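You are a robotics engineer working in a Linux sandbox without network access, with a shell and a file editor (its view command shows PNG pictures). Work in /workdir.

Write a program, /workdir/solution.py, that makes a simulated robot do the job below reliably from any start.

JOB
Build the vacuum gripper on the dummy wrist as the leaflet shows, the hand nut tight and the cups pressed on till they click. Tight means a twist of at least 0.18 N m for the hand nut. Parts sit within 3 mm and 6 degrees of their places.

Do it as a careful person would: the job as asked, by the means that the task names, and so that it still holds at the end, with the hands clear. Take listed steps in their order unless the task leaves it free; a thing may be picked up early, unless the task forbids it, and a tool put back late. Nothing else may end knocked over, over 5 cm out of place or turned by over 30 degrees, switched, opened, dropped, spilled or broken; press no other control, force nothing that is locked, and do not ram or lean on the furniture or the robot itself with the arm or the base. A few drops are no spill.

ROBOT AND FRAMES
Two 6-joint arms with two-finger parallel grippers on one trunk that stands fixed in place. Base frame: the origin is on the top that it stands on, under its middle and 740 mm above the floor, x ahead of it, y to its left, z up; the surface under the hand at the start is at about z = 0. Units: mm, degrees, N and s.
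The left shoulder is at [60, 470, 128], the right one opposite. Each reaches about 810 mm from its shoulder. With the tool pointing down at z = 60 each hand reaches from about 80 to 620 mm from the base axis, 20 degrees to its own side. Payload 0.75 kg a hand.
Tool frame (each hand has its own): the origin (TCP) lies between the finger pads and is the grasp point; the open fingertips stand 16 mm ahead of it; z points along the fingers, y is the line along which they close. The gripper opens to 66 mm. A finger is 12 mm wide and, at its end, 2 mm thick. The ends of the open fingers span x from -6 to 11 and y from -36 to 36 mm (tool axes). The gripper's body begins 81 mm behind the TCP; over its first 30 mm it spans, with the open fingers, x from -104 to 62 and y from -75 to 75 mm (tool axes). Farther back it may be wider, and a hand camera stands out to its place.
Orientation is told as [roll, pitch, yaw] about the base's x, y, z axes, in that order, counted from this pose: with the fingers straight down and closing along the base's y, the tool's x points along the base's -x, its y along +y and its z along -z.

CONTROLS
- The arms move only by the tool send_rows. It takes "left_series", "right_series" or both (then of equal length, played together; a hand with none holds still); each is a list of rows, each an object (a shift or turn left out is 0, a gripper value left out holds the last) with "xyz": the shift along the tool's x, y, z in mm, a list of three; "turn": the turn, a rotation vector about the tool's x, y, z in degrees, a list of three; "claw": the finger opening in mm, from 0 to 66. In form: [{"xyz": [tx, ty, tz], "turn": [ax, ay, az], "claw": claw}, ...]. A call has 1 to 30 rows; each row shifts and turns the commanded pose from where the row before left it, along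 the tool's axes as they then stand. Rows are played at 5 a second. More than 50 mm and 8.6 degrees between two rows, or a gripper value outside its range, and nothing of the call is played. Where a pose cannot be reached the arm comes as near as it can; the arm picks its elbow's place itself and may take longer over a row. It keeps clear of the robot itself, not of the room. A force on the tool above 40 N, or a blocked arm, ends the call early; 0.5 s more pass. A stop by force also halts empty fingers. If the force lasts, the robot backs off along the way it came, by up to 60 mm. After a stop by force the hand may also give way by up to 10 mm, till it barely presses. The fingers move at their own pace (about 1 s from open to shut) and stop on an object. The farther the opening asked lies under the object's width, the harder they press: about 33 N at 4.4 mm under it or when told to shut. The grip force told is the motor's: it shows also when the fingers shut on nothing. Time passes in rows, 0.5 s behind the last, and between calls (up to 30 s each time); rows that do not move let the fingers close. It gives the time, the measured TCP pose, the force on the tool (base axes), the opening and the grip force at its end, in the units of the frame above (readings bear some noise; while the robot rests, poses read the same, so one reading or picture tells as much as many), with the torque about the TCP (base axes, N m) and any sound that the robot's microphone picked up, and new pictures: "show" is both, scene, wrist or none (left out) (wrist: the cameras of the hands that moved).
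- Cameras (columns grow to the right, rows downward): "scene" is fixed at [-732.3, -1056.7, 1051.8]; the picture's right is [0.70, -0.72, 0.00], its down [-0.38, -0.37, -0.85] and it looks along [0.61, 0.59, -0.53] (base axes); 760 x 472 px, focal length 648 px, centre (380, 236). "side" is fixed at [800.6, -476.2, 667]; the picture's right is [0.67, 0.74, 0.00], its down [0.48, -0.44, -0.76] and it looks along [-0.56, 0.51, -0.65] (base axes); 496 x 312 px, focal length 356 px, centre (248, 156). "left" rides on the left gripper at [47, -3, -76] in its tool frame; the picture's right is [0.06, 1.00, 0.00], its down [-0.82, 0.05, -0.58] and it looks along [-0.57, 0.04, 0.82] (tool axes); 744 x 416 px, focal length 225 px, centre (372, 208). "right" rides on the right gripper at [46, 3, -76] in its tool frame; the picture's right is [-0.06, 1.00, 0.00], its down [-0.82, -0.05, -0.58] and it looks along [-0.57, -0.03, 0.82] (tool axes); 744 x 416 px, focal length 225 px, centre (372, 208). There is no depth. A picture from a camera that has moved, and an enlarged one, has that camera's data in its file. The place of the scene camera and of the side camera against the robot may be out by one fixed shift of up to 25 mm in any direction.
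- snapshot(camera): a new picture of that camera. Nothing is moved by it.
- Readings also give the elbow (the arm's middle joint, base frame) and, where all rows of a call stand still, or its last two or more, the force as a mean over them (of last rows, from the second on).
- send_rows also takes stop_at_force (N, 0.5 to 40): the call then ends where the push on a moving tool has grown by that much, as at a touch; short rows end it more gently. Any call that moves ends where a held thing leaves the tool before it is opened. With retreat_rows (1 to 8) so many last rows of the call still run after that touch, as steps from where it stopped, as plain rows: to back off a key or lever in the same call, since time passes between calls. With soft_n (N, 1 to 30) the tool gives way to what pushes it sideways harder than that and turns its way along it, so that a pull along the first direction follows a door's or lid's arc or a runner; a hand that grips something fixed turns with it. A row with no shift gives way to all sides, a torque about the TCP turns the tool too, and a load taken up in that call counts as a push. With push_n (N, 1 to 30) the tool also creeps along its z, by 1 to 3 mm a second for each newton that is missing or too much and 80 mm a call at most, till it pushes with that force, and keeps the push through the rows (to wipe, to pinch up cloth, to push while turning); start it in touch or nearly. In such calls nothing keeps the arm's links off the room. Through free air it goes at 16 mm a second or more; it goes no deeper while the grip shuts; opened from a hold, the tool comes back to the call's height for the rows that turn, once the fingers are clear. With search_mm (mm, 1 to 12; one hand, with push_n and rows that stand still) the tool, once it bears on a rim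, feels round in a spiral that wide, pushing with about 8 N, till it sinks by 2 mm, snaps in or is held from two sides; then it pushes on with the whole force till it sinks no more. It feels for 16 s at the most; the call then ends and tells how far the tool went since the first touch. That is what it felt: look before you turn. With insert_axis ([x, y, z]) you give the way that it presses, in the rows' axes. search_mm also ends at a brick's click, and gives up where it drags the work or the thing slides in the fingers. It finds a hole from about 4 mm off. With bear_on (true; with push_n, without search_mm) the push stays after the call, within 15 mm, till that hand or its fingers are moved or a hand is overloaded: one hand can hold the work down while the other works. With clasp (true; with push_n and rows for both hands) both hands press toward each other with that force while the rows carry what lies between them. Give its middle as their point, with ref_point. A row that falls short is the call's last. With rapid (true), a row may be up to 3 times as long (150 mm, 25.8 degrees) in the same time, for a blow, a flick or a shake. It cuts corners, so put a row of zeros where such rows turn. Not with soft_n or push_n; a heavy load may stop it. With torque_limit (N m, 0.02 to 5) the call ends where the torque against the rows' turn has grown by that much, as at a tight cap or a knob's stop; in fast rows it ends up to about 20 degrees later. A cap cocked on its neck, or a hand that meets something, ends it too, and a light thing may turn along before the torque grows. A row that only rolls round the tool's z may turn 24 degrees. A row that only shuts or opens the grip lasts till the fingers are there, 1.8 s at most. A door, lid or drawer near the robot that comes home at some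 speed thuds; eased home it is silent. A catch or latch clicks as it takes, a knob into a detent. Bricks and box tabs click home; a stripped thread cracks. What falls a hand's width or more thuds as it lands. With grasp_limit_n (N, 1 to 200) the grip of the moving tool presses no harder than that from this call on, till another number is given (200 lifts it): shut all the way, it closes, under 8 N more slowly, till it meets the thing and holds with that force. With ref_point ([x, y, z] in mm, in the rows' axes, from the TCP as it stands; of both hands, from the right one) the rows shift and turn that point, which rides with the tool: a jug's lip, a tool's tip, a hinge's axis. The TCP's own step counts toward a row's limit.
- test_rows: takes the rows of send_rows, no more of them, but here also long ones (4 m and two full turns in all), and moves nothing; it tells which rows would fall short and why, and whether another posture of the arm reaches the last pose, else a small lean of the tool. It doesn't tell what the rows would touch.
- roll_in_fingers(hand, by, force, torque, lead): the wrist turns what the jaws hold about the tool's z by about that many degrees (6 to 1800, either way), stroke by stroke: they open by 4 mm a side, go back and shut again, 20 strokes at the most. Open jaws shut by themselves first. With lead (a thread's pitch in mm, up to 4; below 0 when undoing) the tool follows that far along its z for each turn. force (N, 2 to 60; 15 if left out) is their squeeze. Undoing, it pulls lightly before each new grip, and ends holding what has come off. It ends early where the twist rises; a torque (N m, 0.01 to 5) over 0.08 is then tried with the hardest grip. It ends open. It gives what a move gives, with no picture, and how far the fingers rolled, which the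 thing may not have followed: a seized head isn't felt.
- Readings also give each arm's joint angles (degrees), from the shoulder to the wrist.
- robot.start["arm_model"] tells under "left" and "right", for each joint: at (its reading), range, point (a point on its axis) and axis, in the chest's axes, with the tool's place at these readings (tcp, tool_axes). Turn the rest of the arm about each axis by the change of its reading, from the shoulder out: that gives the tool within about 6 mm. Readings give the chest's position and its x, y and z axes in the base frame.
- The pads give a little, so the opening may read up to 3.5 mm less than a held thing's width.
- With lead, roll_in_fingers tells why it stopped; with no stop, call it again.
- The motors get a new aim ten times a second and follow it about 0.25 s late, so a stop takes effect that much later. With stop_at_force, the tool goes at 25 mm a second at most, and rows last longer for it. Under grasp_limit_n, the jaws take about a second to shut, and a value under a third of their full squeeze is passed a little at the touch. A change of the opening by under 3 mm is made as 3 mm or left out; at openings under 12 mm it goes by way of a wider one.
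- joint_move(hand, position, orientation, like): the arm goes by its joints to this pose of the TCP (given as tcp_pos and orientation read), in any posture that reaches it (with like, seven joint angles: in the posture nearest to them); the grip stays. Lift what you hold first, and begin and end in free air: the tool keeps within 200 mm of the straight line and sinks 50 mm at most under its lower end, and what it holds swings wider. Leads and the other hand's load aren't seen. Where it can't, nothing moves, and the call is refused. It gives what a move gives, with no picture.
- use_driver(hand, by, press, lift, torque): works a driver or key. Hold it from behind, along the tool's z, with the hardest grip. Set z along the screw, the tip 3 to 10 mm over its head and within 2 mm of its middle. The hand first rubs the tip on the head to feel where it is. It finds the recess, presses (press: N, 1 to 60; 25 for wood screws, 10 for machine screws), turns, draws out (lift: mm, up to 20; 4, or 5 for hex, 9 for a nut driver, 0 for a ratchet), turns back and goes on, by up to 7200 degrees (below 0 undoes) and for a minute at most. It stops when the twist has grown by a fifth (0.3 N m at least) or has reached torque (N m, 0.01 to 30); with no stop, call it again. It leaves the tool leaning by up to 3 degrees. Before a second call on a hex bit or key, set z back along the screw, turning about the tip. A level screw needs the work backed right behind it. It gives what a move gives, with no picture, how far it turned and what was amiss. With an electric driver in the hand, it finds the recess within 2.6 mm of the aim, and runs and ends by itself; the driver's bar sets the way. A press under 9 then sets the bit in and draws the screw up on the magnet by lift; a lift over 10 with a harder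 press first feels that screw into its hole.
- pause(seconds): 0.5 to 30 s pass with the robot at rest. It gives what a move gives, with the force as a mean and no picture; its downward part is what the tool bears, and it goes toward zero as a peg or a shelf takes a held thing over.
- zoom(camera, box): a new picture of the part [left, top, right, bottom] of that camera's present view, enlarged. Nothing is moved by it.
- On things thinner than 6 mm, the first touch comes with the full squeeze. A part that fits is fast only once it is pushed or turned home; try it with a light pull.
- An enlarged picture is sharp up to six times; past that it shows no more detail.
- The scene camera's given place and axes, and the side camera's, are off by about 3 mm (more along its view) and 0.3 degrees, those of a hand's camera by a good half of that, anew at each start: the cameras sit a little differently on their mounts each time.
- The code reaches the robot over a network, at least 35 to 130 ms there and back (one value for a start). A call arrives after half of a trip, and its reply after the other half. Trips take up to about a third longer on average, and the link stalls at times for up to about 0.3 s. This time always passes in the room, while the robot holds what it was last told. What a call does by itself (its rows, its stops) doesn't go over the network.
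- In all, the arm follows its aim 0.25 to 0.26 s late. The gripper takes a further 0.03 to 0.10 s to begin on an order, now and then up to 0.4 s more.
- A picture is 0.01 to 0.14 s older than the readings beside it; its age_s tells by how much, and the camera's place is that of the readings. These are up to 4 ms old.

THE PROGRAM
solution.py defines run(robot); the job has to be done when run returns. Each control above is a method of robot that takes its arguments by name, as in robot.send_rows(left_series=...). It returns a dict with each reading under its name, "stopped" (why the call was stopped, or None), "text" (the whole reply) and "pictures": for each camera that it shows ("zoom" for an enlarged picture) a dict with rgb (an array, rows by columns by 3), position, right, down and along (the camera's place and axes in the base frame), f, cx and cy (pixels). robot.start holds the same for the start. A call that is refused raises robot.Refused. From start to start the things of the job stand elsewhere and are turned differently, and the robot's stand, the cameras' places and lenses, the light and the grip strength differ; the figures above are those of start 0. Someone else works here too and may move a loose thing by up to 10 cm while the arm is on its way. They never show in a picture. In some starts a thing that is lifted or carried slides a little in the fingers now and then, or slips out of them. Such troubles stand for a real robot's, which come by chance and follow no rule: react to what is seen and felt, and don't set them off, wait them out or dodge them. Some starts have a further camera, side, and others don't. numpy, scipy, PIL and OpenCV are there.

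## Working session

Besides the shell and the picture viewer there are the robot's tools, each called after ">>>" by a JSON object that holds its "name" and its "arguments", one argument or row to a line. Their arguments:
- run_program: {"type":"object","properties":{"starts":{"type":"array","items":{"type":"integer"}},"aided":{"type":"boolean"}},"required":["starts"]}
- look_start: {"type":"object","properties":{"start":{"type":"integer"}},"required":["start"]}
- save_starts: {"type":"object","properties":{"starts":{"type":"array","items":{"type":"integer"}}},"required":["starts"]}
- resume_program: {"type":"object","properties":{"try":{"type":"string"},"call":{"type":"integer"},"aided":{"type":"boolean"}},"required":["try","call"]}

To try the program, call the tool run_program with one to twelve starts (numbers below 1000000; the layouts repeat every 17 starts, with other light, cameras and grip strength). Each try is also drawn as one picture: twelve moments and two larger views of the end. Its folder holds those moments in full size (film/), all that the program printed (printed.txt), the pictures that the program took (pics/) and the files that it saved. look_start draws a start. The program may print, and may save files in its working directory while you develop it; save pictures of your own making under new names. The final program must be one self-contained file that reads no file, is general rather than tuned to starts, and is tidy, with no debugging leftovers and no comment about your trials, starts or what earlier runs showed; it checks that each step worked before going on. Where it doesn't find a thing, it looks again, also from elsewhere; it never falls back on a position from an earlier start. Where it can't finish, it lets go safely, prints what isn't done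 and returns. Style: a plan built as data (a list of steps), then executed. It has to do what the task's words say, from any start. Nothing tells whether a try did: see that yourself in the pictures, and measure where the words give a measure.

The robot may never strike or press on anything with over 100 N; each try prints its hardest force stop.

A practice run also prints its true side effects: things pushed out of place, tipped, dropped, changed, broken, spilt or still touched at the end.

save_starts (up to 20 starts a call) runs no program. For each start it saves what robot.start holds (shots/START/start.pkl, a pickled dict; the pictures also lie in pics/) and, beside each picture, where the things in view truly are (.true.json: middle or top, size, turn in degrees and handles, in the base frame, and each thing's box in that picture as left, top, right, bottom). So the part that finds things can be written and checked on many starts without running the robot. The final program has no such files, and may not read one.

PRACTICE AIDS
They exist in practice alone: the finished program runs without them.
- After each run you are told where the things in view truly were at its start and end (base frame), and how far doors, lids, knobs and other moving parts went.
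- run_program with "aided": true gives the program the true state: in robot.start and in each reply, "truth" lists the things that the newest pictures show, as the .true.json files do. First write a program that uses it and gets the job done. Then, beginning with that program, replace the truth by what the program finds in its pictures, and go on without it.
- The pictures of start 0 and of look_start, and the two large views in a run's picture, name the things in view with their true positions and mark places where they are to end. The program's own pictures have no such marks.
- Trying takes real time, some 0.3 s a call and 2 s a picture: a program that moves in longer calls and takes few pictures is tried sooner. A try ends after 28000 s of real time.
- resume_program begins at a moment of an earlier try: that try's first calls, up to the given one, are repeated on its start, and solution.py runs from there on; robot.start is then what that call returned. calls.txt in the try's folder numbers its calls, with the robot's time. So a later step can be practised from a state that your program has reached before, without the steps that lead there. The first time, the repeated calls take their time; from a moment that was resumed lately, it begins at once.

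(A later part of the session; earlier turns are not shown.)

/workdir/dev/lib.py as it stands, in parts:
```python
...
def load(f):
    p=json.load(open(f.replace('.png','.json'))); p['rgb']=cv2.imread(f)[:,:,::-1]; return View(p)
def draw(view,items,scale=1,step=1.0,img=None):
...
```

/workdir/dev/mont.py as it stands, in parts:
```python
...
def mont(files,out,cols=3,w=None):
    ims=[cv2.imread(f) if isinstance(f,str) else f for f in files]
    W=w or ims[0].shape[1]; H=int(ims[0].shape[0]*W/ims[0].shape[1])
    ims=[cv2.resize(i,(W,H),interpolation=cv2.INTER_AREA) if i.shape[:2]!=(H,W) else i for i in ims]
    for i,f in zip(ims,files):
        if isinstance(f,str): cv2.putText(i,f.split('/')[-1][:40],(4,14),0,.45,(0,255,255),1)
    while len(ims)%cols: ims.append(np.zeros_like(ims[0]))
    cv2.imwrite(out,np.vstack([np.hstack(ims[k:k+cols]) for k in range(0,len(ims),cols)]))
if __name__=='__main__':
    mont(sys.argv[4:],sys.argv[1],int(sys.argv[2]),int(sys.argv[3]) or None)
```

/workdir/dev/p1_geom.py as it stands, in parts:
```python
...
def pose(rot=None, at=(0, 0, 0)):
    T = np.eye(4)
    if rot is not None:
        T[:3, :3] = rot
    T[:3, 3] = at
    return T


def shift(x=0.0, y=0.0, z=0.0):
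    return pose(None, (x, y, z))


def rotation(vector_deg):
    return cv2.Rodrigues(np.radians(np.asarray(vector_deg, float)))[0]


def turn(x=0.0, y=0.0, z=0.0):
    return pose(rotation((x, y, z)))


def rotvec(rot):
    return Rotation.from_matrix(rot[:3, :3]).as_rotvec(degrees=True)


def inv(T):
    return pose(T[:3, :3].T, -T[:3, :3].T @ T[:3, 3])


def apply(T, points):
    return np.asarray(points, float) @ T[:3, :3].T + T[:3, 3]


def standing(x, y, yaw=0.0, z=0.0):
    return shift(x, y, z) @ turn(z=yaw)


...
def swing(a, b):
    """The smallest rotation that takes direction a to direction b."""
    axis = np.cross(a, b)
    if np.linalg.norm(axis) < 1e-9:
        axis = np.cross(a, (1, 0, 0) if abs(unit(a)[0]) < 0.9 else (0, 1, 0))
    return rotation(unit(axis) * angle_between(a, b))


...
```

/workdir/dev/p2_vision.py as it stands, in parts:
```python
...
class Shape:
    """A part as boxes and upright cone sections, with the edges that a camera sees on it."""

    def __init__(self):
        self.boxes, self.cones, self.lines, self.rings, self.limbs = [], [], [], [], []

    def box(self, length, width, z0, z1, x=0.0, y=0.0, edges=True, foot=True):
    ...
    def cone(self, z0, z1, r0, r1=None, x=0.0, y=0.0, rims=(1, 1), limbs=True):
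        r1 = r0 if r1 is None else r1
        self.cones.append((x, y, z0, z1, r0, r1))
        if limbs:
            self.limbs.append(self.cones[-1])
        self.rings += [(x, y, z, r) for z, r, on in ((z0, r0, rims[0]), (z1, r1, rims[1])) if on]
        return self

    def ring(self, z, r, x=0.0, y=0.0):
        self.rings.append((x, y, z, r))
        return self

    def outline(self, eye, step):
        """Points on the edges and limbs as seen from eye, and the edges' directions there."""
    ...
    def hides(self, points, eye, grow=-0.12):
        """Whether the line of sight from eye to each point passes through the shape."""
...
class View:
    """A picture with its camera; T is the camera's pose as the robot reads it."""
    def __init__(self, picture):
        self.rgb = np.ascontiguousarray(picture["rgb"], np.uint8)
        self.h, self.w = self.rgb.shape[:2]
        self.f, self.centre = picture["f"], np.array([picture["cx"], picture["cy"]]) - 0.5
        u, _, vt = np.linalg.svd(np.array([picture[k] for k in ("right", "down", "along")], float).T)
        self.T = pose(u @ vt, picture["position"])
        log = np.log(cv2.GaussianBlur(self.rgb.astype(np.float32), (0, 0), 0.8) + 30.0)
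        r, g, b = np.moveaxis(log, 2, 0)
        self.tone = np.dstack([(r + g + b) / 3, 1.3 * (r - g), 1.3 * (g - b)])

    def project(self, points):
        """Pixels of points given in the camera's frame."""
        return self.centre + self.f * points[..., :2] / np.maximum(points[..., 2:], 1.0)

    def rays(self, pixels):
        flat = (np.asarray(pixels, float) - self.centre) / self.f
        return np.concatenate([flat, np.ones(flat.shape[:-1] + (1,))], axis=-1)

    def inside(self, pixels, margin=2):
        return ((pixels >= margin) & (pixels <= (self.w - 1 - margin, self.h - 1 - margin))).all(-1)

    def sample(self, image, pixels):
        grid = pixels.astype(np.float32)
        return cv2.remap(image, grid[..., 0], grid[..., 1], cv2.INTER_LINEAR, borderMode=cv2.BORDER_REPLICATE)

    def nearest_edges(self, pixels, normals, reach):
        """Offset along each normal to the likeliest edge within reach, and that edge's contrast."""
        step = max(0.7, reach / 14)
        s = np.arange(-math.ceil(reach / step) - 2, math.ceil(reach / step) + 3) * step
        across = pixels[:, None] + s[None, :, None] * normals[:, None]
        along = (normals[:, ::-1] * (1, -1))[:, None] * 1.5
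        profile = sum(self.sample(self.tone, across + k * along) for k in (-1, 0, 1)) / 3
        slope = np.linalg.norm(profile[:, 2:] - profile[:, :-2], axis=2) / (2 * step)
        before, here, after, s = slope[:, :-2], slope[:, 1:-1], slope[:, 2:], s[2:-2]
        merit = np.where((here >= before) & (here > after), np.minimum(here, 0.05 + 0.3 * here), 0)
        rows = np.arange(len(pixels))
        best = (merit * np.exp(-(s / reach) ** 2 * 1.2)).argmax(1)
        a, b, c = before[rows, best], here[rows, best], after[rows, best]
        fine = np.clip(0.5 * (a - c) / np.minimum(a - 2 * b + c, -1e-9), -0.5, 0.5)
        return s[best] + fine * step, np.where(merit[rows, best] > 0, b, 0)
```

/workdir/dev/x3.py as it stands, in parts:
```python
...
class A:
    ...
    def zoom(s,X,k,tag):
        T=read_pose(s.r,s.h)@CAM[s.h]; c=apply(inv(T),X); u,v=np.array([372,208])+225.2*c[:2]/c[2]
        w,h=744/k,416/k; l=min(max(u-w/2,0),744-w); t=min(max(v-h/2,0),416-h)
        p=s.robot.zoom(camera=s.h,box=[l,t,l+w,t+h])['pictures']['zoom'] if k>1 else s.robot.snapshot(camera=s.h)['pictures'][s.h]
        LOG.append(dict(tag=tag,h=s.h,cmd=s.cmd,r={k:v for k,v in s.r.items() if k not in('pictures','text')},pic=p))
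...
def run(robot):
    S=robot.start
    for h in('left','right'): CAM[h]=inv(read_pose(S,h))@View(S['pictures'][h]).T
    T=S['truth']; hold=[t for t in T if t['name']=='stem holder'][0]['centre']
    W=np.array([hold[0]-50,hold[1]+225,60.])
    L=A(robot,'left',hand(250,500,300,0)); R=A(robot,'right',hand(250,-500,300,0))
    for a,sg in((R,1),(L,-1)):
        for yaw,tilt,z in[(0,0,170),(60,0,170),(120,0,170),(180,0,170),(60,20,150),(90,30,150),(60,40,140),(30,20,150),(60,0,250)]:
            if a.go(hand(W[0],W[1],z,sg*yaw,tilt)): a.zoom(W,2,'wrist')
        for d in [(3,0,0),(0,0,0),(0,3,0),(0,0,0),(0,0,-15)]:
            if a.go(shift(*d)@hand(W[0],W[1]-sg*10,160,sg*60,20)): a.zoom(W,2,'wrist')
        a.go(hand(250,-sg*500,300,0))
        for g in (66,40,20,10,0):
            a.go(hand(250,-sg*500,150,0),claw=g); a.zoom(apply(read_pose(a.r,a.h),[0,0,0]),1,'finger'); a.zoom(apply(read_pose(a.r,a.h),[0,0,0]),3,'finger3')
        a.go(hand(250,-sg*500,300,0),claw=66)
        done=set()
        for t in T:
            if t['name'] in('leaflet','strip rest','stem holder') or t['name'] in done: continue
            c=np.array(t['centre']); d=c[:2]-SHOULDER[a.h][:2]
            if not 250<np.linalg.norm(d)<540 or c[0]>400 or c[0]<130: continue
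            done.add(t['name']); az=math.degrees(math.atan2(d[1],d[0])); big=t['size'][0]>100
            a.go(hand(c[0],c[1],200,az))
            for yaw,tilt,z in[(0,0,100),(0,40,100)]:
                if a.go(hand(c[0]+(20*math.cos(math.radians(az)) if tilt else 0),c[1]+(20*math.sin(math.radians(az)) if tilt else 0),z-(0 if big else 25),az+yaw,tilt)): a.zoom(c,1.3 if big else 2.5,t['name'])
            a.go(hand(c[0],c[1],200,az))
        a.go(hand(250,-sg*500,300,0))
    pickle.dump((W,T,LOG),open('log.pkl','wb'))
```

```bash
cd /workdir; python3 - <<'E'
from dev.lib import *
W,T,LOG=pickle.load(open('runs/008_start12/log.pkl','rb'))
print([(i,l['h'][0],l['tag']) for i,l in enumerate(LOG)])
ims=[l['pic']['rgb'][:,:,::-1].copy() for l in LOG]
for i,im in enumerate(ims): cv2.putText(im,str(i),(5,30),0,1,(0,255,255),2)
mont(ims[:30],'pics/m.png',5,380)
E
```

```text
[(0, 'r', 'wrist'), (1, 'r', 'wrist'), (2, 'r', 'wrist'), (3, 'r', 'wrist'), (4, 'r', 'wrist'), (5, 'r', 'wrist'), (6, 'r', 'wrist'), (7, 'r', 'wrist'), (8, 'r', 'wrist'), (9, 'r', 'wrist'), (10, 'r', 'wrist'), (11, 'r', 'wrist'), (12, 'r', 'wrist'), (13, 'r', 'wrist'), (14, 'r', 'finger'), (15, 'r', 'finger3'), (16, 'r', 'finger'), (17, 'r', 'finger3'), (18, 'r', 'finger'), (19, 'r', 'finger3'), (20, 'r', 'finger'), (21, 'r', 'finger3'), (22, 'r', 'finger'), (23, 'r', 'finger3'), (24, 'r', 'cup stem'), (25, 'r', 'cup stem'), (26, 'r', 'suction cup'), (27, 'r', 'suction cup'), (28, 'l', 'wrist'), (29, 'l', 'wrist'), (30, 'l', 'wrist'), (31, 'l', 'wrist'), (32, 'l', 'wrist'), (33, 'l', 'wrist'), (34, 'l', 'wrist'), (35, 'l', 'wrist'), (36, 'l', 'wrist'), (37, 'l', 'finger'), (38, 'l', 'finger3'), (39, 'l', 'finger'), (40, 'l', 'finger3'), (41, 'l', 'finger'), (42, 'l', 'finger3'), (43, 'l', 'finger'), (44,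 'l', 'finger3'), (45, 'l', 'finger'), (46, 'l', 'finger3'), (47, 'l', 'vacuum manifold'), (48, 'l', 'vacuum manifold'), (49, 'l', 'clamp strip'), (50, 'l', 'clamp strip'), (51, 'l', 'hand nut'), (52, 'l', 'hand nut'), (53, 'l', 'suction cup'), (54, 'l', 'suction cup')]
```

View /workdir/pics/m.png

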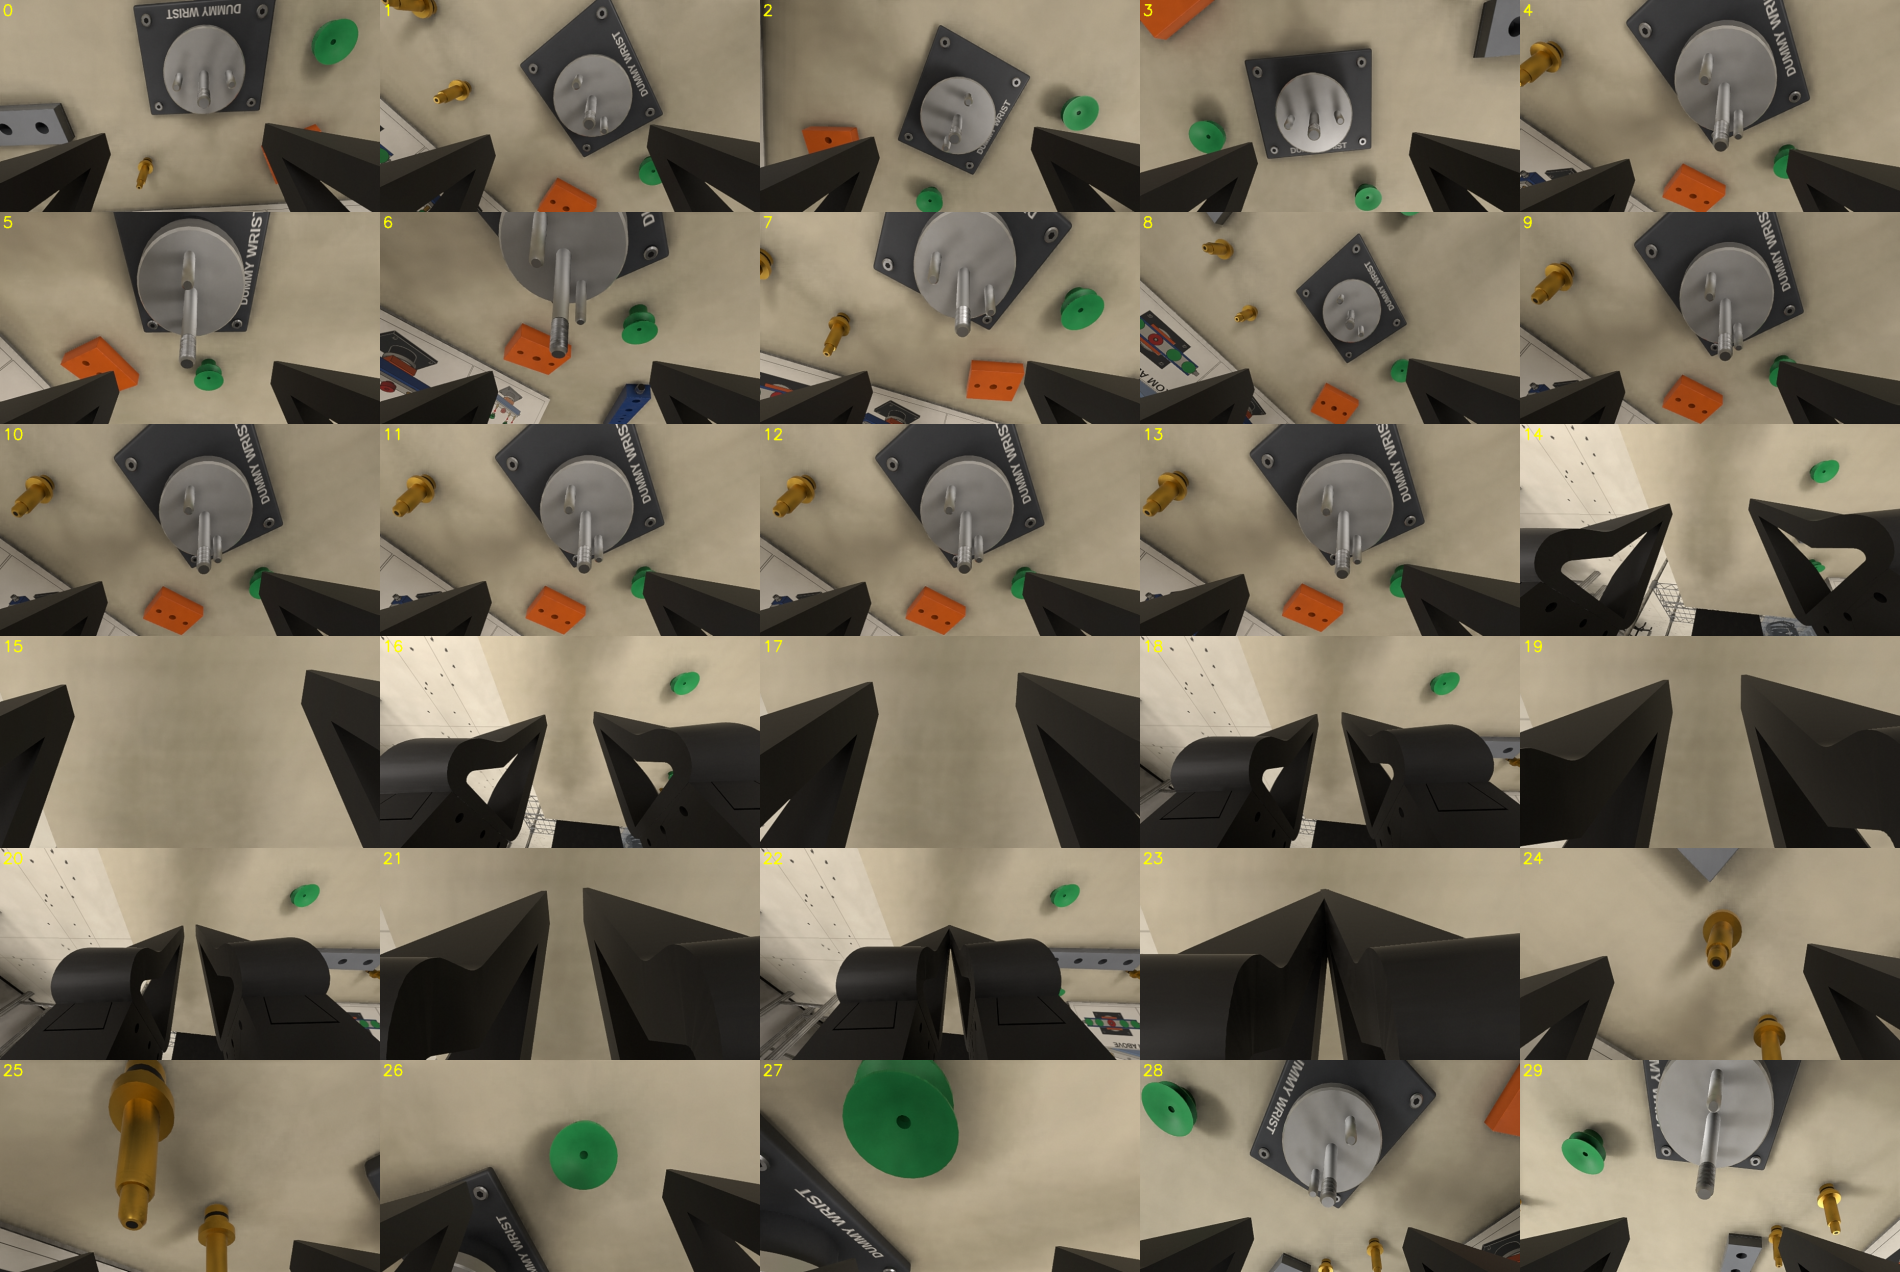

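```bash
cd /workdir; cat >> dev/p2_vision.py <<'E'


# ---------------------------------------------------------------- fitting shapes to pictures

def seen_edges(view, shape, X, others, step):
    """A shape's visible edge points in the base frame, with their pixels and normals in the picture."""
    eye = view.T[:3, 3]
    own_eye = apply(inv(X), eye)
    local, tangents = shape.outline(own_eye, step)
    points = apply(X, local)
    to_camera = inv(view.T)
    near = apply(to_camera, points)
    keep = (near[:, 2] > 15) & view.inside(view.project(near), 3)
    keep[keep] = ~shape.hides(local[keep], own_eye)
    for other, Y in others:
        back = inv(Y)
        keep[keep] = ~other.hides(apply(back, points[keep]), apply(back, eye), 0.5)
    pixels = view.project(near[keep])
    ahead = view.project(near[keep] + 0.1 * tangents[keep] @ (to_camera @ X)[:3, :3].T) - pixels
    normals = ahead[:, ::-1] * (-1, 1) / np.maximum(np.linalg.norm(ahead, axis=1, keepdims=True), 1e-9)
    return points[keep], pixels, normals


def edge_equations(view, shape, X, others, frame, reach):
    """For each edge point: how its pixel moves with the pose (in frame), its offset (mm) and contrast."""
    points, pixels, normals = seen_edges(view, shape, X, others, shape.step)
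    if len(points) == 0:
        return np.zeros((0, 6)), np.zeros(0), np.zeros(0)
    near = apply(inv(view.T), points)
    scale = view.f / np.median(near[:, 2])
    offset, contrast = view.nearest_edges(pixels, normals, max(reach * scale, 2.0))
    by_near = np.c_[normals, -(normals * near[:, :2]).sum(1) / near[:, 2]] * (view.f / near[:, 2:] / scale)
    by_shift = by_near @ (view.T[:3, :3].T @ frame[:3, :3])
    by_turn = np.cross(apply(inv(frame), points), by_shift) * (math.pi / 180)
    return np.c_[by_shift, by_turn], offset / scale, contrast


class Fit:
    """A fitted pose, the share of its edge points that lie on edges of the picture, and its uncertainty."""

    def __init__(self, X, support=0.0, count=0, sigma=None):
        self.X, self.support, self.count, self.sigma = X, support, count, sigma


def refine(views, shape, X, spread, others=(), frame=None, reaches=(4, 3, 2, 1.4, 1, 0.7, 0.5), prior=None):
    """Move the shape till its edges lie on the pictures' edges.

    spread: how far (3 x mm, 3 x degrees, in frame) it may be from the prior pose, X if none is given.
    """
    prior = X if prior is None else prior
    frame = prior @ shift(z=shape.middle) if frame is None else frame
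    stiffness = np.diag(1.0 / np.square(np.asarray(spread, float)))
    grain = max(np.linalg.norm(X[:3, 3] - v.T[:3, 3]) / v.f for v in views)
    for reach in reaches:
        J, offset, contrast = (np.concatenate(a) for a in
                               zip(*(edge_equations(v, shape, X, others, frame, reach) for v in views)))
        if len(offset) < 10:
            return Fit(X, sigma=np.asarray(spread, float))
        moved = inv(frame) @ X @ inv(prior) @ frame
        so_far = np.r_[moved[:3, 3], rotvec(moved)]
        trust = np.clip((contrast - 0.006) / 0.03, 0, 1) * min(1.0, 60 / len(offset))
        change = np.zeros(6)
        for width in np.maximum(reach * np.array([1, 0.6, 0.35, 0.25, 0.2]), 0.6 * grain):
            weight = trust / (1 + ((offset - J @ change) / width) ** 2) ** 2 / width ** 2
            normal = J.T @ (J * weight[:, None]) + stiffness
            change = np.linalg.solve(normal, J.T @ (weight * offset) - stiffness @ so_far)
        X = frame @ pose(rotation(change[3:]), change[:3]) @ inv(frame) @ X
    on_edge = (np.abs(offset - J @ change) < max(0.3, 1.0 * grain)) & (contrast > 0.008)
    return Fit(X, float(on_edge.mean()), len(offset), np.sqrt(np.diag(np.linalg.inv(normal))))


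def align(view, shape, guesses, reach, others=(), keep=3):
    """Slide each guessed pose over the picture by up to reach (mm); the best matches, best first."""
    eye = view.T[:3, 3]
    depth = max(apply(inv(view.T), apply(guesses[0], (0, 0, shape.middle)))[2], 40.0)
    shrink = min(1.0, depth / view.f / shape.coarse)
    tone = cv2.resize(view.tone, None, fx=shrink, fy=shrink, interpolation=cv2.INTER_AREA)
    gx, gy = cv2.Sobel(tone, cv2.CV_32F, 1, 0, scale=0.125), cv2.Sobel(tone, cv2.CV_32F, 0, 1, scale=0.125)
    xx, xy, yy = (gx * gx).sum(2), (gx * gy).sum(2), (gy * gy).sum(2)
    size = np.sqrt(xx + yy) + 1e-6
    R = max(1, math.ceil(reach * view.f * shrink / depth))
    maps = []
    for a in np.arange(12) * math.pi / 12:
        agree = ((xx - yy) * math.cos(2 * a) + 2 * xy * math.sin(2 * a)) / size ** 2
        strength = np.clip(2 * agree - 1, 0, 1) * size ** 2 / (size ** 2 + 0.03 ** 2)
        maps.append(np.pad(cv2.GaussianBlur(strength.astype(np.float32), (0, 0), 1.0), R + 1))
    found = []
    for X in guesses:
        _, pixels, normals = seen_edges(view, shape, X, others, 1.5 * shape.step)
        bins = np.round(np.arctan2(normals[:, 1], normals[:, 0]) * 12 / math.pi).astype(int) % 12
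        score = np.zeros((2 * R + 1, 2 * R + 1), np.float32)
        for (u, v), b in zip(np.round((pixels + 0.5) * shrink + 0.5).astype(int), bins):
            score += maps[b][v:v + 2 * R + 1, u:u + 2 * R + 1]
        middle = apply(inv(view.T), apply(X, (0, 0, shape.middle)))
        for _ in range(2):
            v, u = np.unravel_index(score.argmax(), score.shape)
            to = view.rays(view.project(middle) + (np.array([u, v]) - R) / shrink)
            about_eye = pose(view.T[:3, :3] @ swing(middle, to) @ view.T[:3, :3].T)
            found.append((float(score[v, u]) / (len(pixels) + 15), shift(*eye) @ about_eye @ shift(*-eye) @ X))
            score[max(v - 4, 0):v + 5, max(u - 4, 0):u + 5] = 0
    return [X for _, X in sorted(found, key=lambda f: -f[0])[:keep]]


def locate(view, shape, guesses, reach, spread, others=(), keep=3):
    """The best fit of the shape near any of the guessed poses."""
    fits = [refine([view], shape, X, spread, others) for X in align(view, shape, guesses, reach, others, keep)]
    return max(fits, key=lambda f: f.support * f.count / (f.count + 15))
E
sed -i 's|    def __init__(self):\n        self.boxes|XX|' dev/p2_vision.py
python3 - <<'E'
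s=open('/workdir/dev/p2_vision.py').read()
s=s.replace("""    def __init__(self):
        self.boxes, self.cones""","""    def __init__(self, middle=0.0, step=2.0, coarse=1.0):
        self.middle, self.step, self.coarse = middle, step, coarse
        self.boxes, self.cones""")
open('/workdir/dev/p2_vision.py','w').write(s)
E
cat > dev/cal.py <<'E'
from dev.lib import *
def wrist(p):
    s=Shape(25,2.5,1.0)
    s.box(p['L'],p['W'],0,p['H'],foot=False)
    s.cone(p['H'],p['f0'],p['rp'],rims=(0,0))
    s.cone(p['f0'],p['f1'],p['rf'],rims=(1,1))
    for x in(-1,1):
        s.cone(p['f1'],p['pt']-p['pc'],p['pr'],x=x*p['px'],rims=(0,0)).cone(p['pt']-p['pc'],p['pt'],p['pr'],p['pr2'],x=x*p['px'],rims=(0,1),limbs=False)
        for y in(-1,1): s.ring(p['sz'],p['sr'],x*p['sx'],y*p['sy'])
    s.cone(p['f1'],p['st']-p['sc'],p['str'],rims=(0,0)).cone(p['st']-p['sc'],p['st'],p['str'],p['str2'],rims=(0,1),limbs=False)
    return s
def adapter(p):
    s=Shape(8,2.0).box(p['L'],p['W'],0,p['H']).ring(p['H'],p['r0'])
    for x in(-1,1): s.ring(p['H'],p['r1'],x*p['px'])
    return s
def manifold(p):
    s=Shape(11,2.5).box(p['L'],p['W'],0,p['H']).ring(p['H'],p['r0'])
    for x in(-1,1): s.ring(p['H'],p['r1'],x*p['px']).ring(p['H'],p['r2'],x*p['x2']).ring(p['H'],p['r2'],x*p['x3'])
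    return s
def strip(p):
    s=Shape(4,2.5).box(p['L'],p['W'],0,p['H']).ring(p['H'],p['r0'])
    for x in(-1,1): s.ring(p['H'],p['r2'],x*p['x2']).ring(p['H'],p['r2'],x*p['x3'])
    return s
def stem(p):
    s=Shape(25,1.0,0.5)
    s.cone(0,p['z1'],p['r0'],rims=(1,0)).cone(p['z1'],p['z2'],p['rf']).cone(p['z2'],p['z3'],p['rs'],rims=(0,0)).cone(p['z3'],p['z3b'],p['rs'],p['rs2'],rims=(0,1),limbs=False)
    s.cone(p['z3b'],p['z4'],p['rt'],rims=(0,0)).cone(p['z4'],p['H'],p['rt'],p['rt2'],rims=(0,1),limbs=False).ring(p['H'],p['rh'])
    s.ring(p['o0'],p['r0']).ring(p['o1'],p['r0'])
    return s
def nut(p):
    return Shape(9,1.2,.6).cone(0,p['z1'],p['rb'],rims=(1,0)).cone(p['z1'],p['z2'],p['R']).cone(p['z2'],p['H'],p['R'],p['rh'],rims=(0,1),limbs=False)
def cup(p):
    s=Shape(12,1.2,.6).cone(0,p['z1'],p['rn'],rims=(1,0)).cone(p['z1'],p['z2'],p['rn'],p['rb'],rims=(0,1)).cone(p['z2'],p['z3'],p['rb'],p['rw'],rims=(0,0),limbs=False)
    return s.cone(p['z3'],p['H'],p['rw'],p['R'],rims=(0,1),limbs=False)
P0=dict(
 wrist=dict(L=110,W=90,H=7.5,f0=32,f1=42,rp=25,rf=31.5,pt=70,pc=1.5,pr=3,pr2=2,px=19,sz=10,sr=3.8,sx=45.5,sy=35.5,st=100,sc=1.5,str=4,str2=3),
 adapter=dict(L=58,W=50,H=16,r0=4.6,r1=3.6,px=19),
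 manifold=dict(L=200,W=36,H=22,r0=4.6,r1=3.6,px=19,r2=6.4,x2=47,x3=87),
 strip=dict(L=200,W=26,H=8,r0=5,r2=6.2,x2=47,x3=87),
 stem=dict(r0=6,z1=12,z2=15,rf=9,z3=41,z3b=42,rs=5,rs2=4,rt=3.5,z4=49.5,rt2=2.5,rh=1.5,H=51,o0=4,o1=6),
 nut=dict(z1=5,rb=9,z2=17,R=14,H=18,rh=4.3),
 cup=dict(z1=8,rn=7.5,z2=13,rb=13,z3=18,rw=8,H=24,R=15))
NAMES={'wrist adapter':'adapter','vacuum manifold':'manifold','cup stem':'stem','clamp strip':'strip','hand nut':'nut','suction cup':'cup'}
def residuals(view,sh,X,reach):
    pts,px,n=seen_edges(view,sh,X,(),sh.step); sc=view.f/np.median(apply(inv(view.T),pts)[:,2])
    off,c=view.nearest_edges(px,n,max(2,reach*sc)); return px+off[:,None]*n,n,c,sc,px
def calibrate(name,obs,free,p,iters=((1.5,),(1,),(.7,),(.5,),(.4,),(.4,))):
    from scipy.spatial import cKDTree
    mk=globals()[name]
    for (reach,) in iters:
        N=np.eye(len(free))*.3; g=np.zeros(len(free)); sh=mk(p)
        for o in obs:
            v=o['v']; o['fit']=refine([v],sh,o['X'],[20,20,20,3,3,10] if o.get('hand') else [20,20,20,.3,.3,10],reaches=(reach,reach)); X=o['X']=o['fit'].X
            J,off,c=edge_equations(v,sh,X,(),X,reach); pts,px,n=seen_edges(v,sh,X,(),sh.step); sc=v.f/np.median(apply(inv(v.T),pts)[:,2])
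            eye=apply(inv(X),v.T[:3,3]); L0=sh.outline(eye,sh.step)[0]; idx=cKDTree(apply(X,L0)).query(pts)[1]
            D=[]
            for k in free:
                for e in(1e-3,-1e-3,1e-5):
                    L1=mk({**p,k:p[k]+e}).outline(eye,sh.step)[0]
                    if len(L1)==len(L0): break
                D.append(((v.project(apply(inv(v.T)@X,L1[idx]))-px)*n).sum(1)/e/sc)
            D=np.array(D).T; w=np.clip((c-.006)/.03,0,1)/(1+(off/(reach*.4))**2)**2*min(1,sc/5)**2
            A=J.T@(J*w[:,None])+np.diag([1e-6]*3+([1e-4]*3 if o.get('hand') else [.3,.3,1e-4])); B=J.T@(D*w[:,None]); Ai=np.linalg.inv(A)
            N+=D.T@(D*w[:,None])-B.T@Ai@B; g+=D.T@(w*off)-B.T@Ai@(J.T@(w*off))
        d=np.linalg.solve(N,g)
        for k,x in zip(free,d): p[k]+=float(np.clip(x,-1.5,1.5))
    print(name,{k:round(p[k],2) for k in p}); print('  sd',dict(zip(free,np.round(.15*np.sqrt(np.diag(np.linalg.inv(N))),2).tolist())))
    print('  support',[round(o['fit'].support,2) for o in obs]); return p
def crop(o,sh,size=380):
    v=o['v']; pts,px,n=seen_edges(v,sh,o['X'],(),1); c=(px.max(0)+px.min(0))/2; r=(px.max(0)-px.min(0)).max()/2*1.15+3
    k=size/(2*r); img=draw(v,[(sh,inv(v.T)@o['X'])],k,step=sh.step)
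    return cv2.getRectSubPix(img,(size,size),tuple(map(float,c*k)))
def truth_of(run):
    import ast; return ast.literal_eval(open(run+'/printed.txt').readline())
def gather(name):
    obs=[]; sh=globals()[name](P0[name])
    def add(v,X,hand,reach):
        c=apply(inv(v.T),apply(X,(0,0,sh.middle)))
        if c[2]<30 or not v.inside(v.project(c),15): return
        gs=[X@turn(z=a) for a in((-3,0,3) if name in('wrist','adapter','manifold','strip') else (0,))]
        if hand: gs=[shift(z=dz)@g for g in gs for dz in(-6,0,6,12)]
        f=locate(v,sh,gs,reach,[15,15,15,3,3,6] if hand else [8,8,8,.3,.3,5]); obs.append(dict(v=v,X=f.X,X0=X,hand=hand,fit=f))
    def poses(T):
        if name=='wrist':
            h=[t for t in T if t['name']=='stem holder'][0]['centre']; return [standing(h[0]-50,h[1]+225,90)]
        return [standing(*t['centre'][:2],t['yaw'],t['foot_top_z'][0]) for t in T if NAMES.get(t['name'])==name]
    for run in sorted(glob.glob('runs/006_*')):
        T=truth_of(run)
        for f in sorted(glob.glob(run+'/pics/*zoom.png')):
            v=load(f)
            for X in poses(T): add(v,X,False,10)
    for run in sorted(glob.glob('runs/008_*')):
        W,T,LOG=pickle.load(open(run+'/log.pkl','rb'))
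        for l in LOG:
            if NAMES.get(l['tag'],l['tag'])!=name: continue
            v=View(l['pic']); X=min(poses(T),key=lambda X:np.linalg.norm(X[:2,3]-l['cmd'][:2,3])); n=len(obs); add(v,X,True,22)
            if len(obs)>n: obs[-1].update(log=l,run=run)
    return obs
if __name__=='__main__':
    name=sys.argv[1]; fixed=sys.argv[2].split(','); p=dict(P0[name]); obs=gather(name)
    print([round(o['fit'].support,2) for o in obs])
    th=float(sys.argv[3]); use=[o for o in obs if o['fit'].support>th]
    p=calibrate(name,use,[k for k in p if k not in fixed],p); sh=globals()[name](p)
    sel=use[::max(1,len(use)//12)][:15]
    mont([crop(o,sh) for o in sel],f'pics/cal_{name}.png',5)
E
python3 -m dev.cal wrist L 0.3; python3 -m dev.cal adapter L 0.3;  python3 -m dev.cal manifold L 0.3; python3 -m dev.cal strip L 0.3
```

```text
[0.74, 0.73, 0.26, 0.26, 0.76, 0.66, 0.68, 0.72, 0.71, 0.93, 0.93, 0.91, 0.94, 0.93, 0.74, 0.88, 0.96, 0.93, 0.9, 0.93, 0.91, 0.92, 0.91, 0.91, 0.9, 0.96, 0.91, 0.92, 0.81, 0.9, 0.95, 0.93, 0.9, 0.89, 0.91, 0.91, 0.92, 0.94, 0.95, 0.97, 0.93, 0.97, 0.91, 0.95, 0.69, 0.93, 0.92, 0.93, 0.95, 0.91, 0.93, 0.96, 0.83, 0.93, 0.95, 0.94, 0.94, 0.92, 0.91]
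wrist {'L': 110, 'W': 89.92, 'H': 7.48, 'f0': 32.82, 'f1': 41.9, 'rp': 25.28, 'rf': 31.67, 'pt': 68.9, 'pc': 1.5, 'pr': 3.0, 'pr2': 1.94, 'px': 19.11, 'sz': 10.49, 'sr': 4.12, 'sx': 45.31, 'sy': 35.21, 'st': 99.9, 'sc': 1.5, 'str': 3.87, 'str2': 2.97}
  sd {'W': 0.02, 'H': 0.12, 'f0': 0.11, 'f1': 0.11, 'rp': 0.07, 'rf': 0.01, 'pt': 0.12, 'pc': 0.27, 'pr': 0.01, 'pr2': 0.01, 'px': 0.01, 'sz': 0.12, 'sr': 0.01, 'sx': 0.02, 'sy': 0.02, 'st': 0.12, 'sc': 0.27, 'str': 0.01, 'str2': 0.01}
  support [0.86, 0.81, 0.98, 0.93, 0.86, 0.92, 0.78, 0.96, 0.94, 0.92, 0.95, 0.93, 0.96, 0.94, 0.94, 0.95, 0.94, 0.96, 0.95, 0.95, 0.94, 0.91, 0.92, 0.96, 0.94, 0.96, 0.82, 0.89, 0.96, 0.94, 0.93, 0.92, 0.93, 0.91, 0.93, 0.96, 0.97, 0.97, 0.96, 0.99, 0.94, 0.98, 0.69, 0.97, 0.94, 0.96, 0.97, 0.97, 0.94, 0.96, 0.92, 0.96, 0.94, 0.94, 0.92, 0.93, 0.9]
[0.9, 0.93, 0.56, 0.84, 0.92, 0.9, 0.9, 0.91]
adapter {'L': 58, 'W': 50.05, 'H': 15.58, 'r0': 4.35, 'r1': 3.37, 'px': 19.13}
  sd {'W': 0.07, 'H': 0.05, 'r0': 0.04, 'r1': 0.04, 'px': 0.05}
  support [0.99, 1.0, 0.54, 0.96, 0.9, 0.99, 0.96, 0.89]
[0.95, 0.94, 0.71, 0.78, 0.99, 0.77, 0.88, 0.74, 0.85, 0.79, 0.87]
manifold {'L': 200, 'W': 35.88, 'H': 21.63, 'r0': 4.06, 'r1': 2.97, 'px': 19.0, 'r2': 5.95, 'x2': 47.09, 'x3': 87.12}
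  sd {'W': 0.04, 'H': 0.04, 'r0': 0.06, 'r1': 0.04, 'px': 0.06, 'r2': 0.03, 'x2': 0.06, 'x3': 0.06}
  support [0.98, 0.98, 0.71, 0.98, 1.0, 0.8, 0.98, 0.87, 0.98, 0.94, 0.95]
[0.86, 0.85, 0.68, 0.83, 0.83, 0.87, 0.83, 0.73, 0.72]
strip {'L': 200, 'W': 25.98, 'H': 8.03, 'r0': 4.27, 'r2': 5.42, 'x2': 47.07, 'x3': 87.05}
  sd {'W': 0.04, 'H': 0.04, 'r0': 0.06, 'r2': 0.03, 'x2': 0.06, 'x3': 0.07}
  support [0.99, 0.99, 0.71, 0.99, 0.99, 0.99, 0.98, 0.76, 0.78]
```

View /workdir/pics/cal_wrist.png

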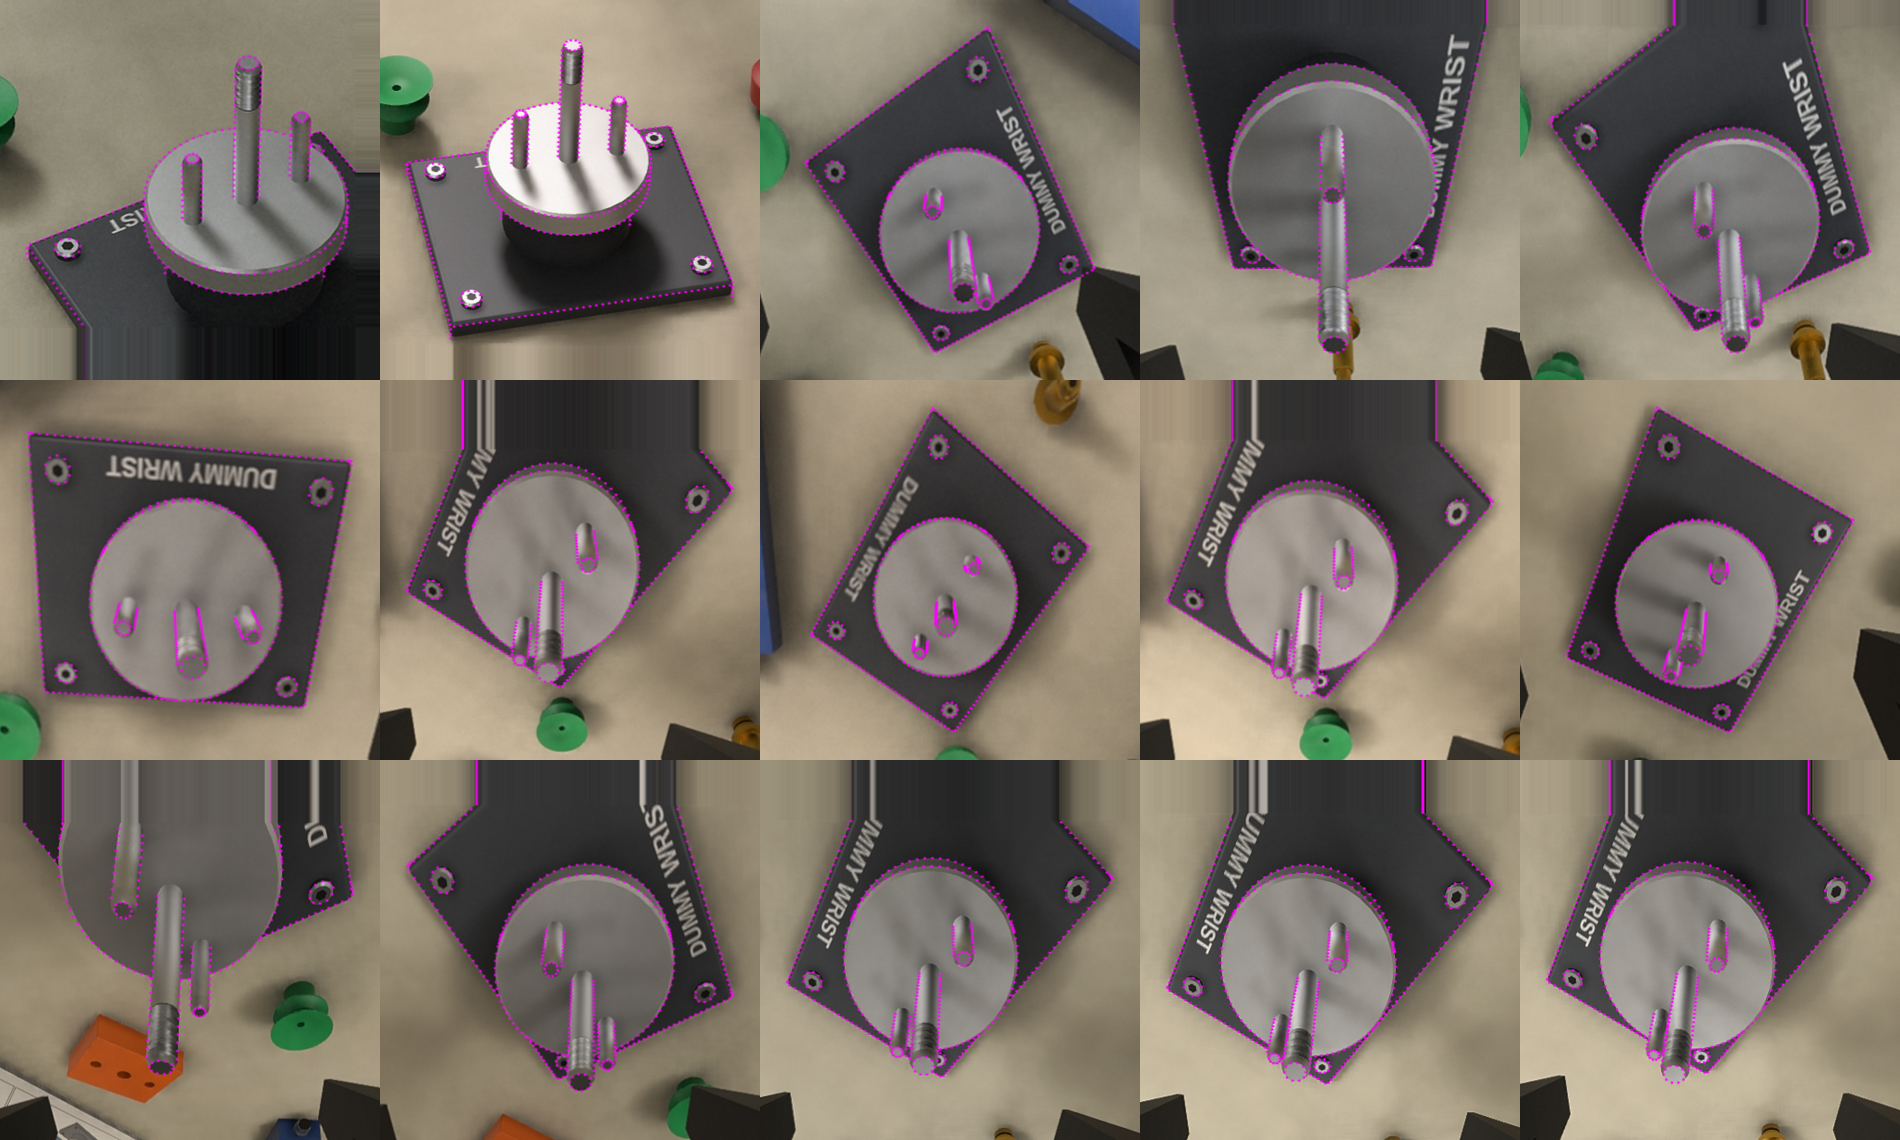

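```bash
cd /workdir; python3 - <<'E'
s=open('/workdir/dev/p2_vision.py').read()
s=s.replace("""        log = np.log(cv2.GaussianBlur(self.rgb.astype(np.float32), (0, 0), 0.8) + 30.0)
        r, g, b = np.moveaxis(log, 2, 0)
        self.tone = np.dstack([(r + g + b) / 3, 1.3 * (r - g), 1.3 * (g - b)])
""","""        self.smooth = cv2.GaussianBlur(self.rgb.astype(np.float32), (0, 0), 0.8)
        r, g, b = np.moveaxis(np.log(self.smooth + 30.0), 2, 0)
        self.tone = np.dstack([(r + g + b) / 3, 1.3 * (r - g), 1.3 * (g - b)])
""")
a=s.index("        profile = sum(self.sample(self.tone"); b=s.index("\n\n# ---------------------------------------------------------------- fitting")
s=s[:a]+'''        slopes = []
        for image in (self.tone, self.smooth):
            profile = sum(self.sample(image, across + k * along) for k in (-1, 0, 1)) / 3
            slopes.append(np.linalg.norm(profile[:, 2:] - profile[:, :-2], axis=2) / (2 * step))
        contrast, s = slopes[0][:, 1:-1], s[2:-2]
        before, here, after = slopes[1][:, :-2], slopes[1][:, 1:-1], slopes[1][:, 2:]
        merit = np.where((here >= before) & (here > after), np.minimum(contrast, 0.05 + 0.3 * contrast), 0)
        pick = np.arange(len(pixels)), (merit * np.exp(-(s / reach) ** 2 * 1.2)).argmax(1)
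        a, b, c = before[pick], here[pick], after[pick]
        fine = np.clip(0.5 * (a - c) / np.minimum(a - 2 * b + c, -1e-9), -0.5, 0.5)
        return s[pick[1]] + fine * step, np.where(merit[pick] > 0, contrast[pick], 0)
'''+s[b:]
open('/workdir/dev/p2_vision.py','w').write(s)
E
sed -i "s/wrist=dict(L=110,W=90,H=7.5,f0=32,f1=42,rp=25,rf=31.5,pt=70/wrist=dict(L=109.5,W=89.5,H=7.5,f0=32.8,f1=42,rp=25,rf=31.5,pt=69/" dev/cal.py
python3 -m dev.cal wrist rf,f1 0.5 | grep -v '^\[\|support'; for n in adapter manifold strip; do python3 -m dev.cal $n L 0.75 | grep -v '^\[\|support\|sd'; done; python3 -m dev.cal stem rf,H 0.3;  python3 -m dev.cal nut R,H 0.3; python3 -m dev.cal cup R,H 0.3; python3 - <<'E'
import cv2,numpy as np
ims=[cv2.imread(f'/workdir/pics/cal_{n}.png')[:760] for n in('stem','nut','cup')]
im=np.vstack(ims); cv2.imwrite('/workdir/pics/m.png',cv2.resize(im,None,fx=.8,fy=.8,interpolation=cv2.INTER_AREA))
E
```

```text
wrist {'L': 109.75, 'W': 89.72, 'H': 7.71, 'f0': 32.96, 'f1': 42, 'rp': 25.17, 'rf': 31.5, 'pt': 69.0, 'pc': 1.5, 'pr': 2.99, 'pr2': 1.94, 'px': 19.02, 'sz': 10.64, 'sr': 4.02, 'sx': 45.2, 'sy': 35.12, 'st': 99.94, 'sc': 1.5, 'str': 3.84, 'str2': 2.96}
  sd {'L': 0.03, 'W': 0.03, 'H': 0.04, 'f0': 0.03, 'rp': 0.06, 'pt': 0.03, 'pc': 0.27, 'pr': 0.01, 'pr2': 0.01, 'px': 0.01, 'sz': 0.05, 'sr': 0.01, 'sx': 0.02, 'sy': 0.02, 'st': 0.04, 'sc': 0.27, 'str': 0.01, 'str2': 0.01}
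adapter {'L': 58, 'W': 49.82, 'H': 15.62, 'r0': 4.46, 'r1': 3.47, 'px': 19.1}
manifold {'L': 200, 'W': 35.97, 'H': 21.79, 'r0': 4.14, 'r1': 3.1, 'px': 19.01, 'r2': 6.04, 'x2': 47.05, 'x3': 87.05}
strip {'L': 200, 'W': 25.9, 'H': 7.99, 'r0': 4.4, 'r2': 5.5, 'x2': 46.99, 'x3': 86.98}
[0.81, 0.82, 0.86, 0.31, 0.19, 0.24, 0.21, 0.35, 0.13, 0.21, 0.22, 0.24, 0.21, 0.5, 0.52, 0.26, 0.79, 0.81, 0.86, 0.8, 0.8, 0.83, 0.81, 0.86, 0.84, 0.83, 0.87, 0.87, 0.85]
stem {'r0': 5.91, 'z1': 11.34, 'z2': 15.46, 'rf': 9, 'z3': 41.0, 'z3b': 42.68, 'rs': 5.01, 'rs2': 4.07, 'rt': 3.49, 'z4': 49.5, 'rt2': 2.48, 'rh': 1.44, 'H': 51, 'o0': 4.03, 'o1': 6.13}
  sd {'r0': 0.02, 'z1': 0.05, 'z2': 0.04, 'z3': 0.27, 'z3b': 0.05, 'rs': 0.01, 'rs2': 0.03, 'rt': 0.02, 'z4': 0.27, 'rt2': 0.02, 'rh': 0.02, 'o0': 0.04, 'o1': 0.04}
  support [0.93, 0.93, 0.94, 0.35, 0.38, 0.57, 0.57, 0.9, 0.91, 0.93, 0.92, 0.92, 0.87, 0.87, 0.92, 0.89, 0.87, 0.98, 0.89, 0.97]
[0.88, 0.77, 0.12, 0.17, 0.87, 0.76, 0.83, 0.75, 0.99, 0.89]
nut {'z1': 6.17, 'rb': 7.75, 'z2': 17.59, 'R': 14, 'H': 18, 'rh': 4.26}
  sd {'z1': 0.05, 'rb': 0.09, 'z2': 0.04, 'rh': 0.02}
  support [0.96, 0.98, 0.98, 0.98, 0.98, 0.99, 0.97, 0.99]
[0.94, 0.89, 0.95, 0.95, 0.94, 0.94, 0.2, 0.15, 0.2, 0.26, 0.21, 0.17, 0.75, 0.93, 0.92, 0.91, 0.76, 0.83, 0.96, 0.96, 0.94, 0.87, 0.97, 0.86]
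cup {'z1': 7.96, 'rn': 7.79, 'z2': 13.01, 'rb': 13.45, 'z3': 18.0, 'rw': 8.0, 'H': 24, 'R': 15}
  sd {'z1': 0.13, 'rn': 0.03, 'z2': 0.04, 'rb': 0.02, 'z3': 0.27, 'rw': 0.27}
  support [0.94, 0.97, 0.98, 0.92, 0.97, 0.95, 0.95, 0.97, 0.98, 0.94, 0.95, 0.94, 0.96, 0.98, 0.92, 0.98, 0.96, 0.99]
```

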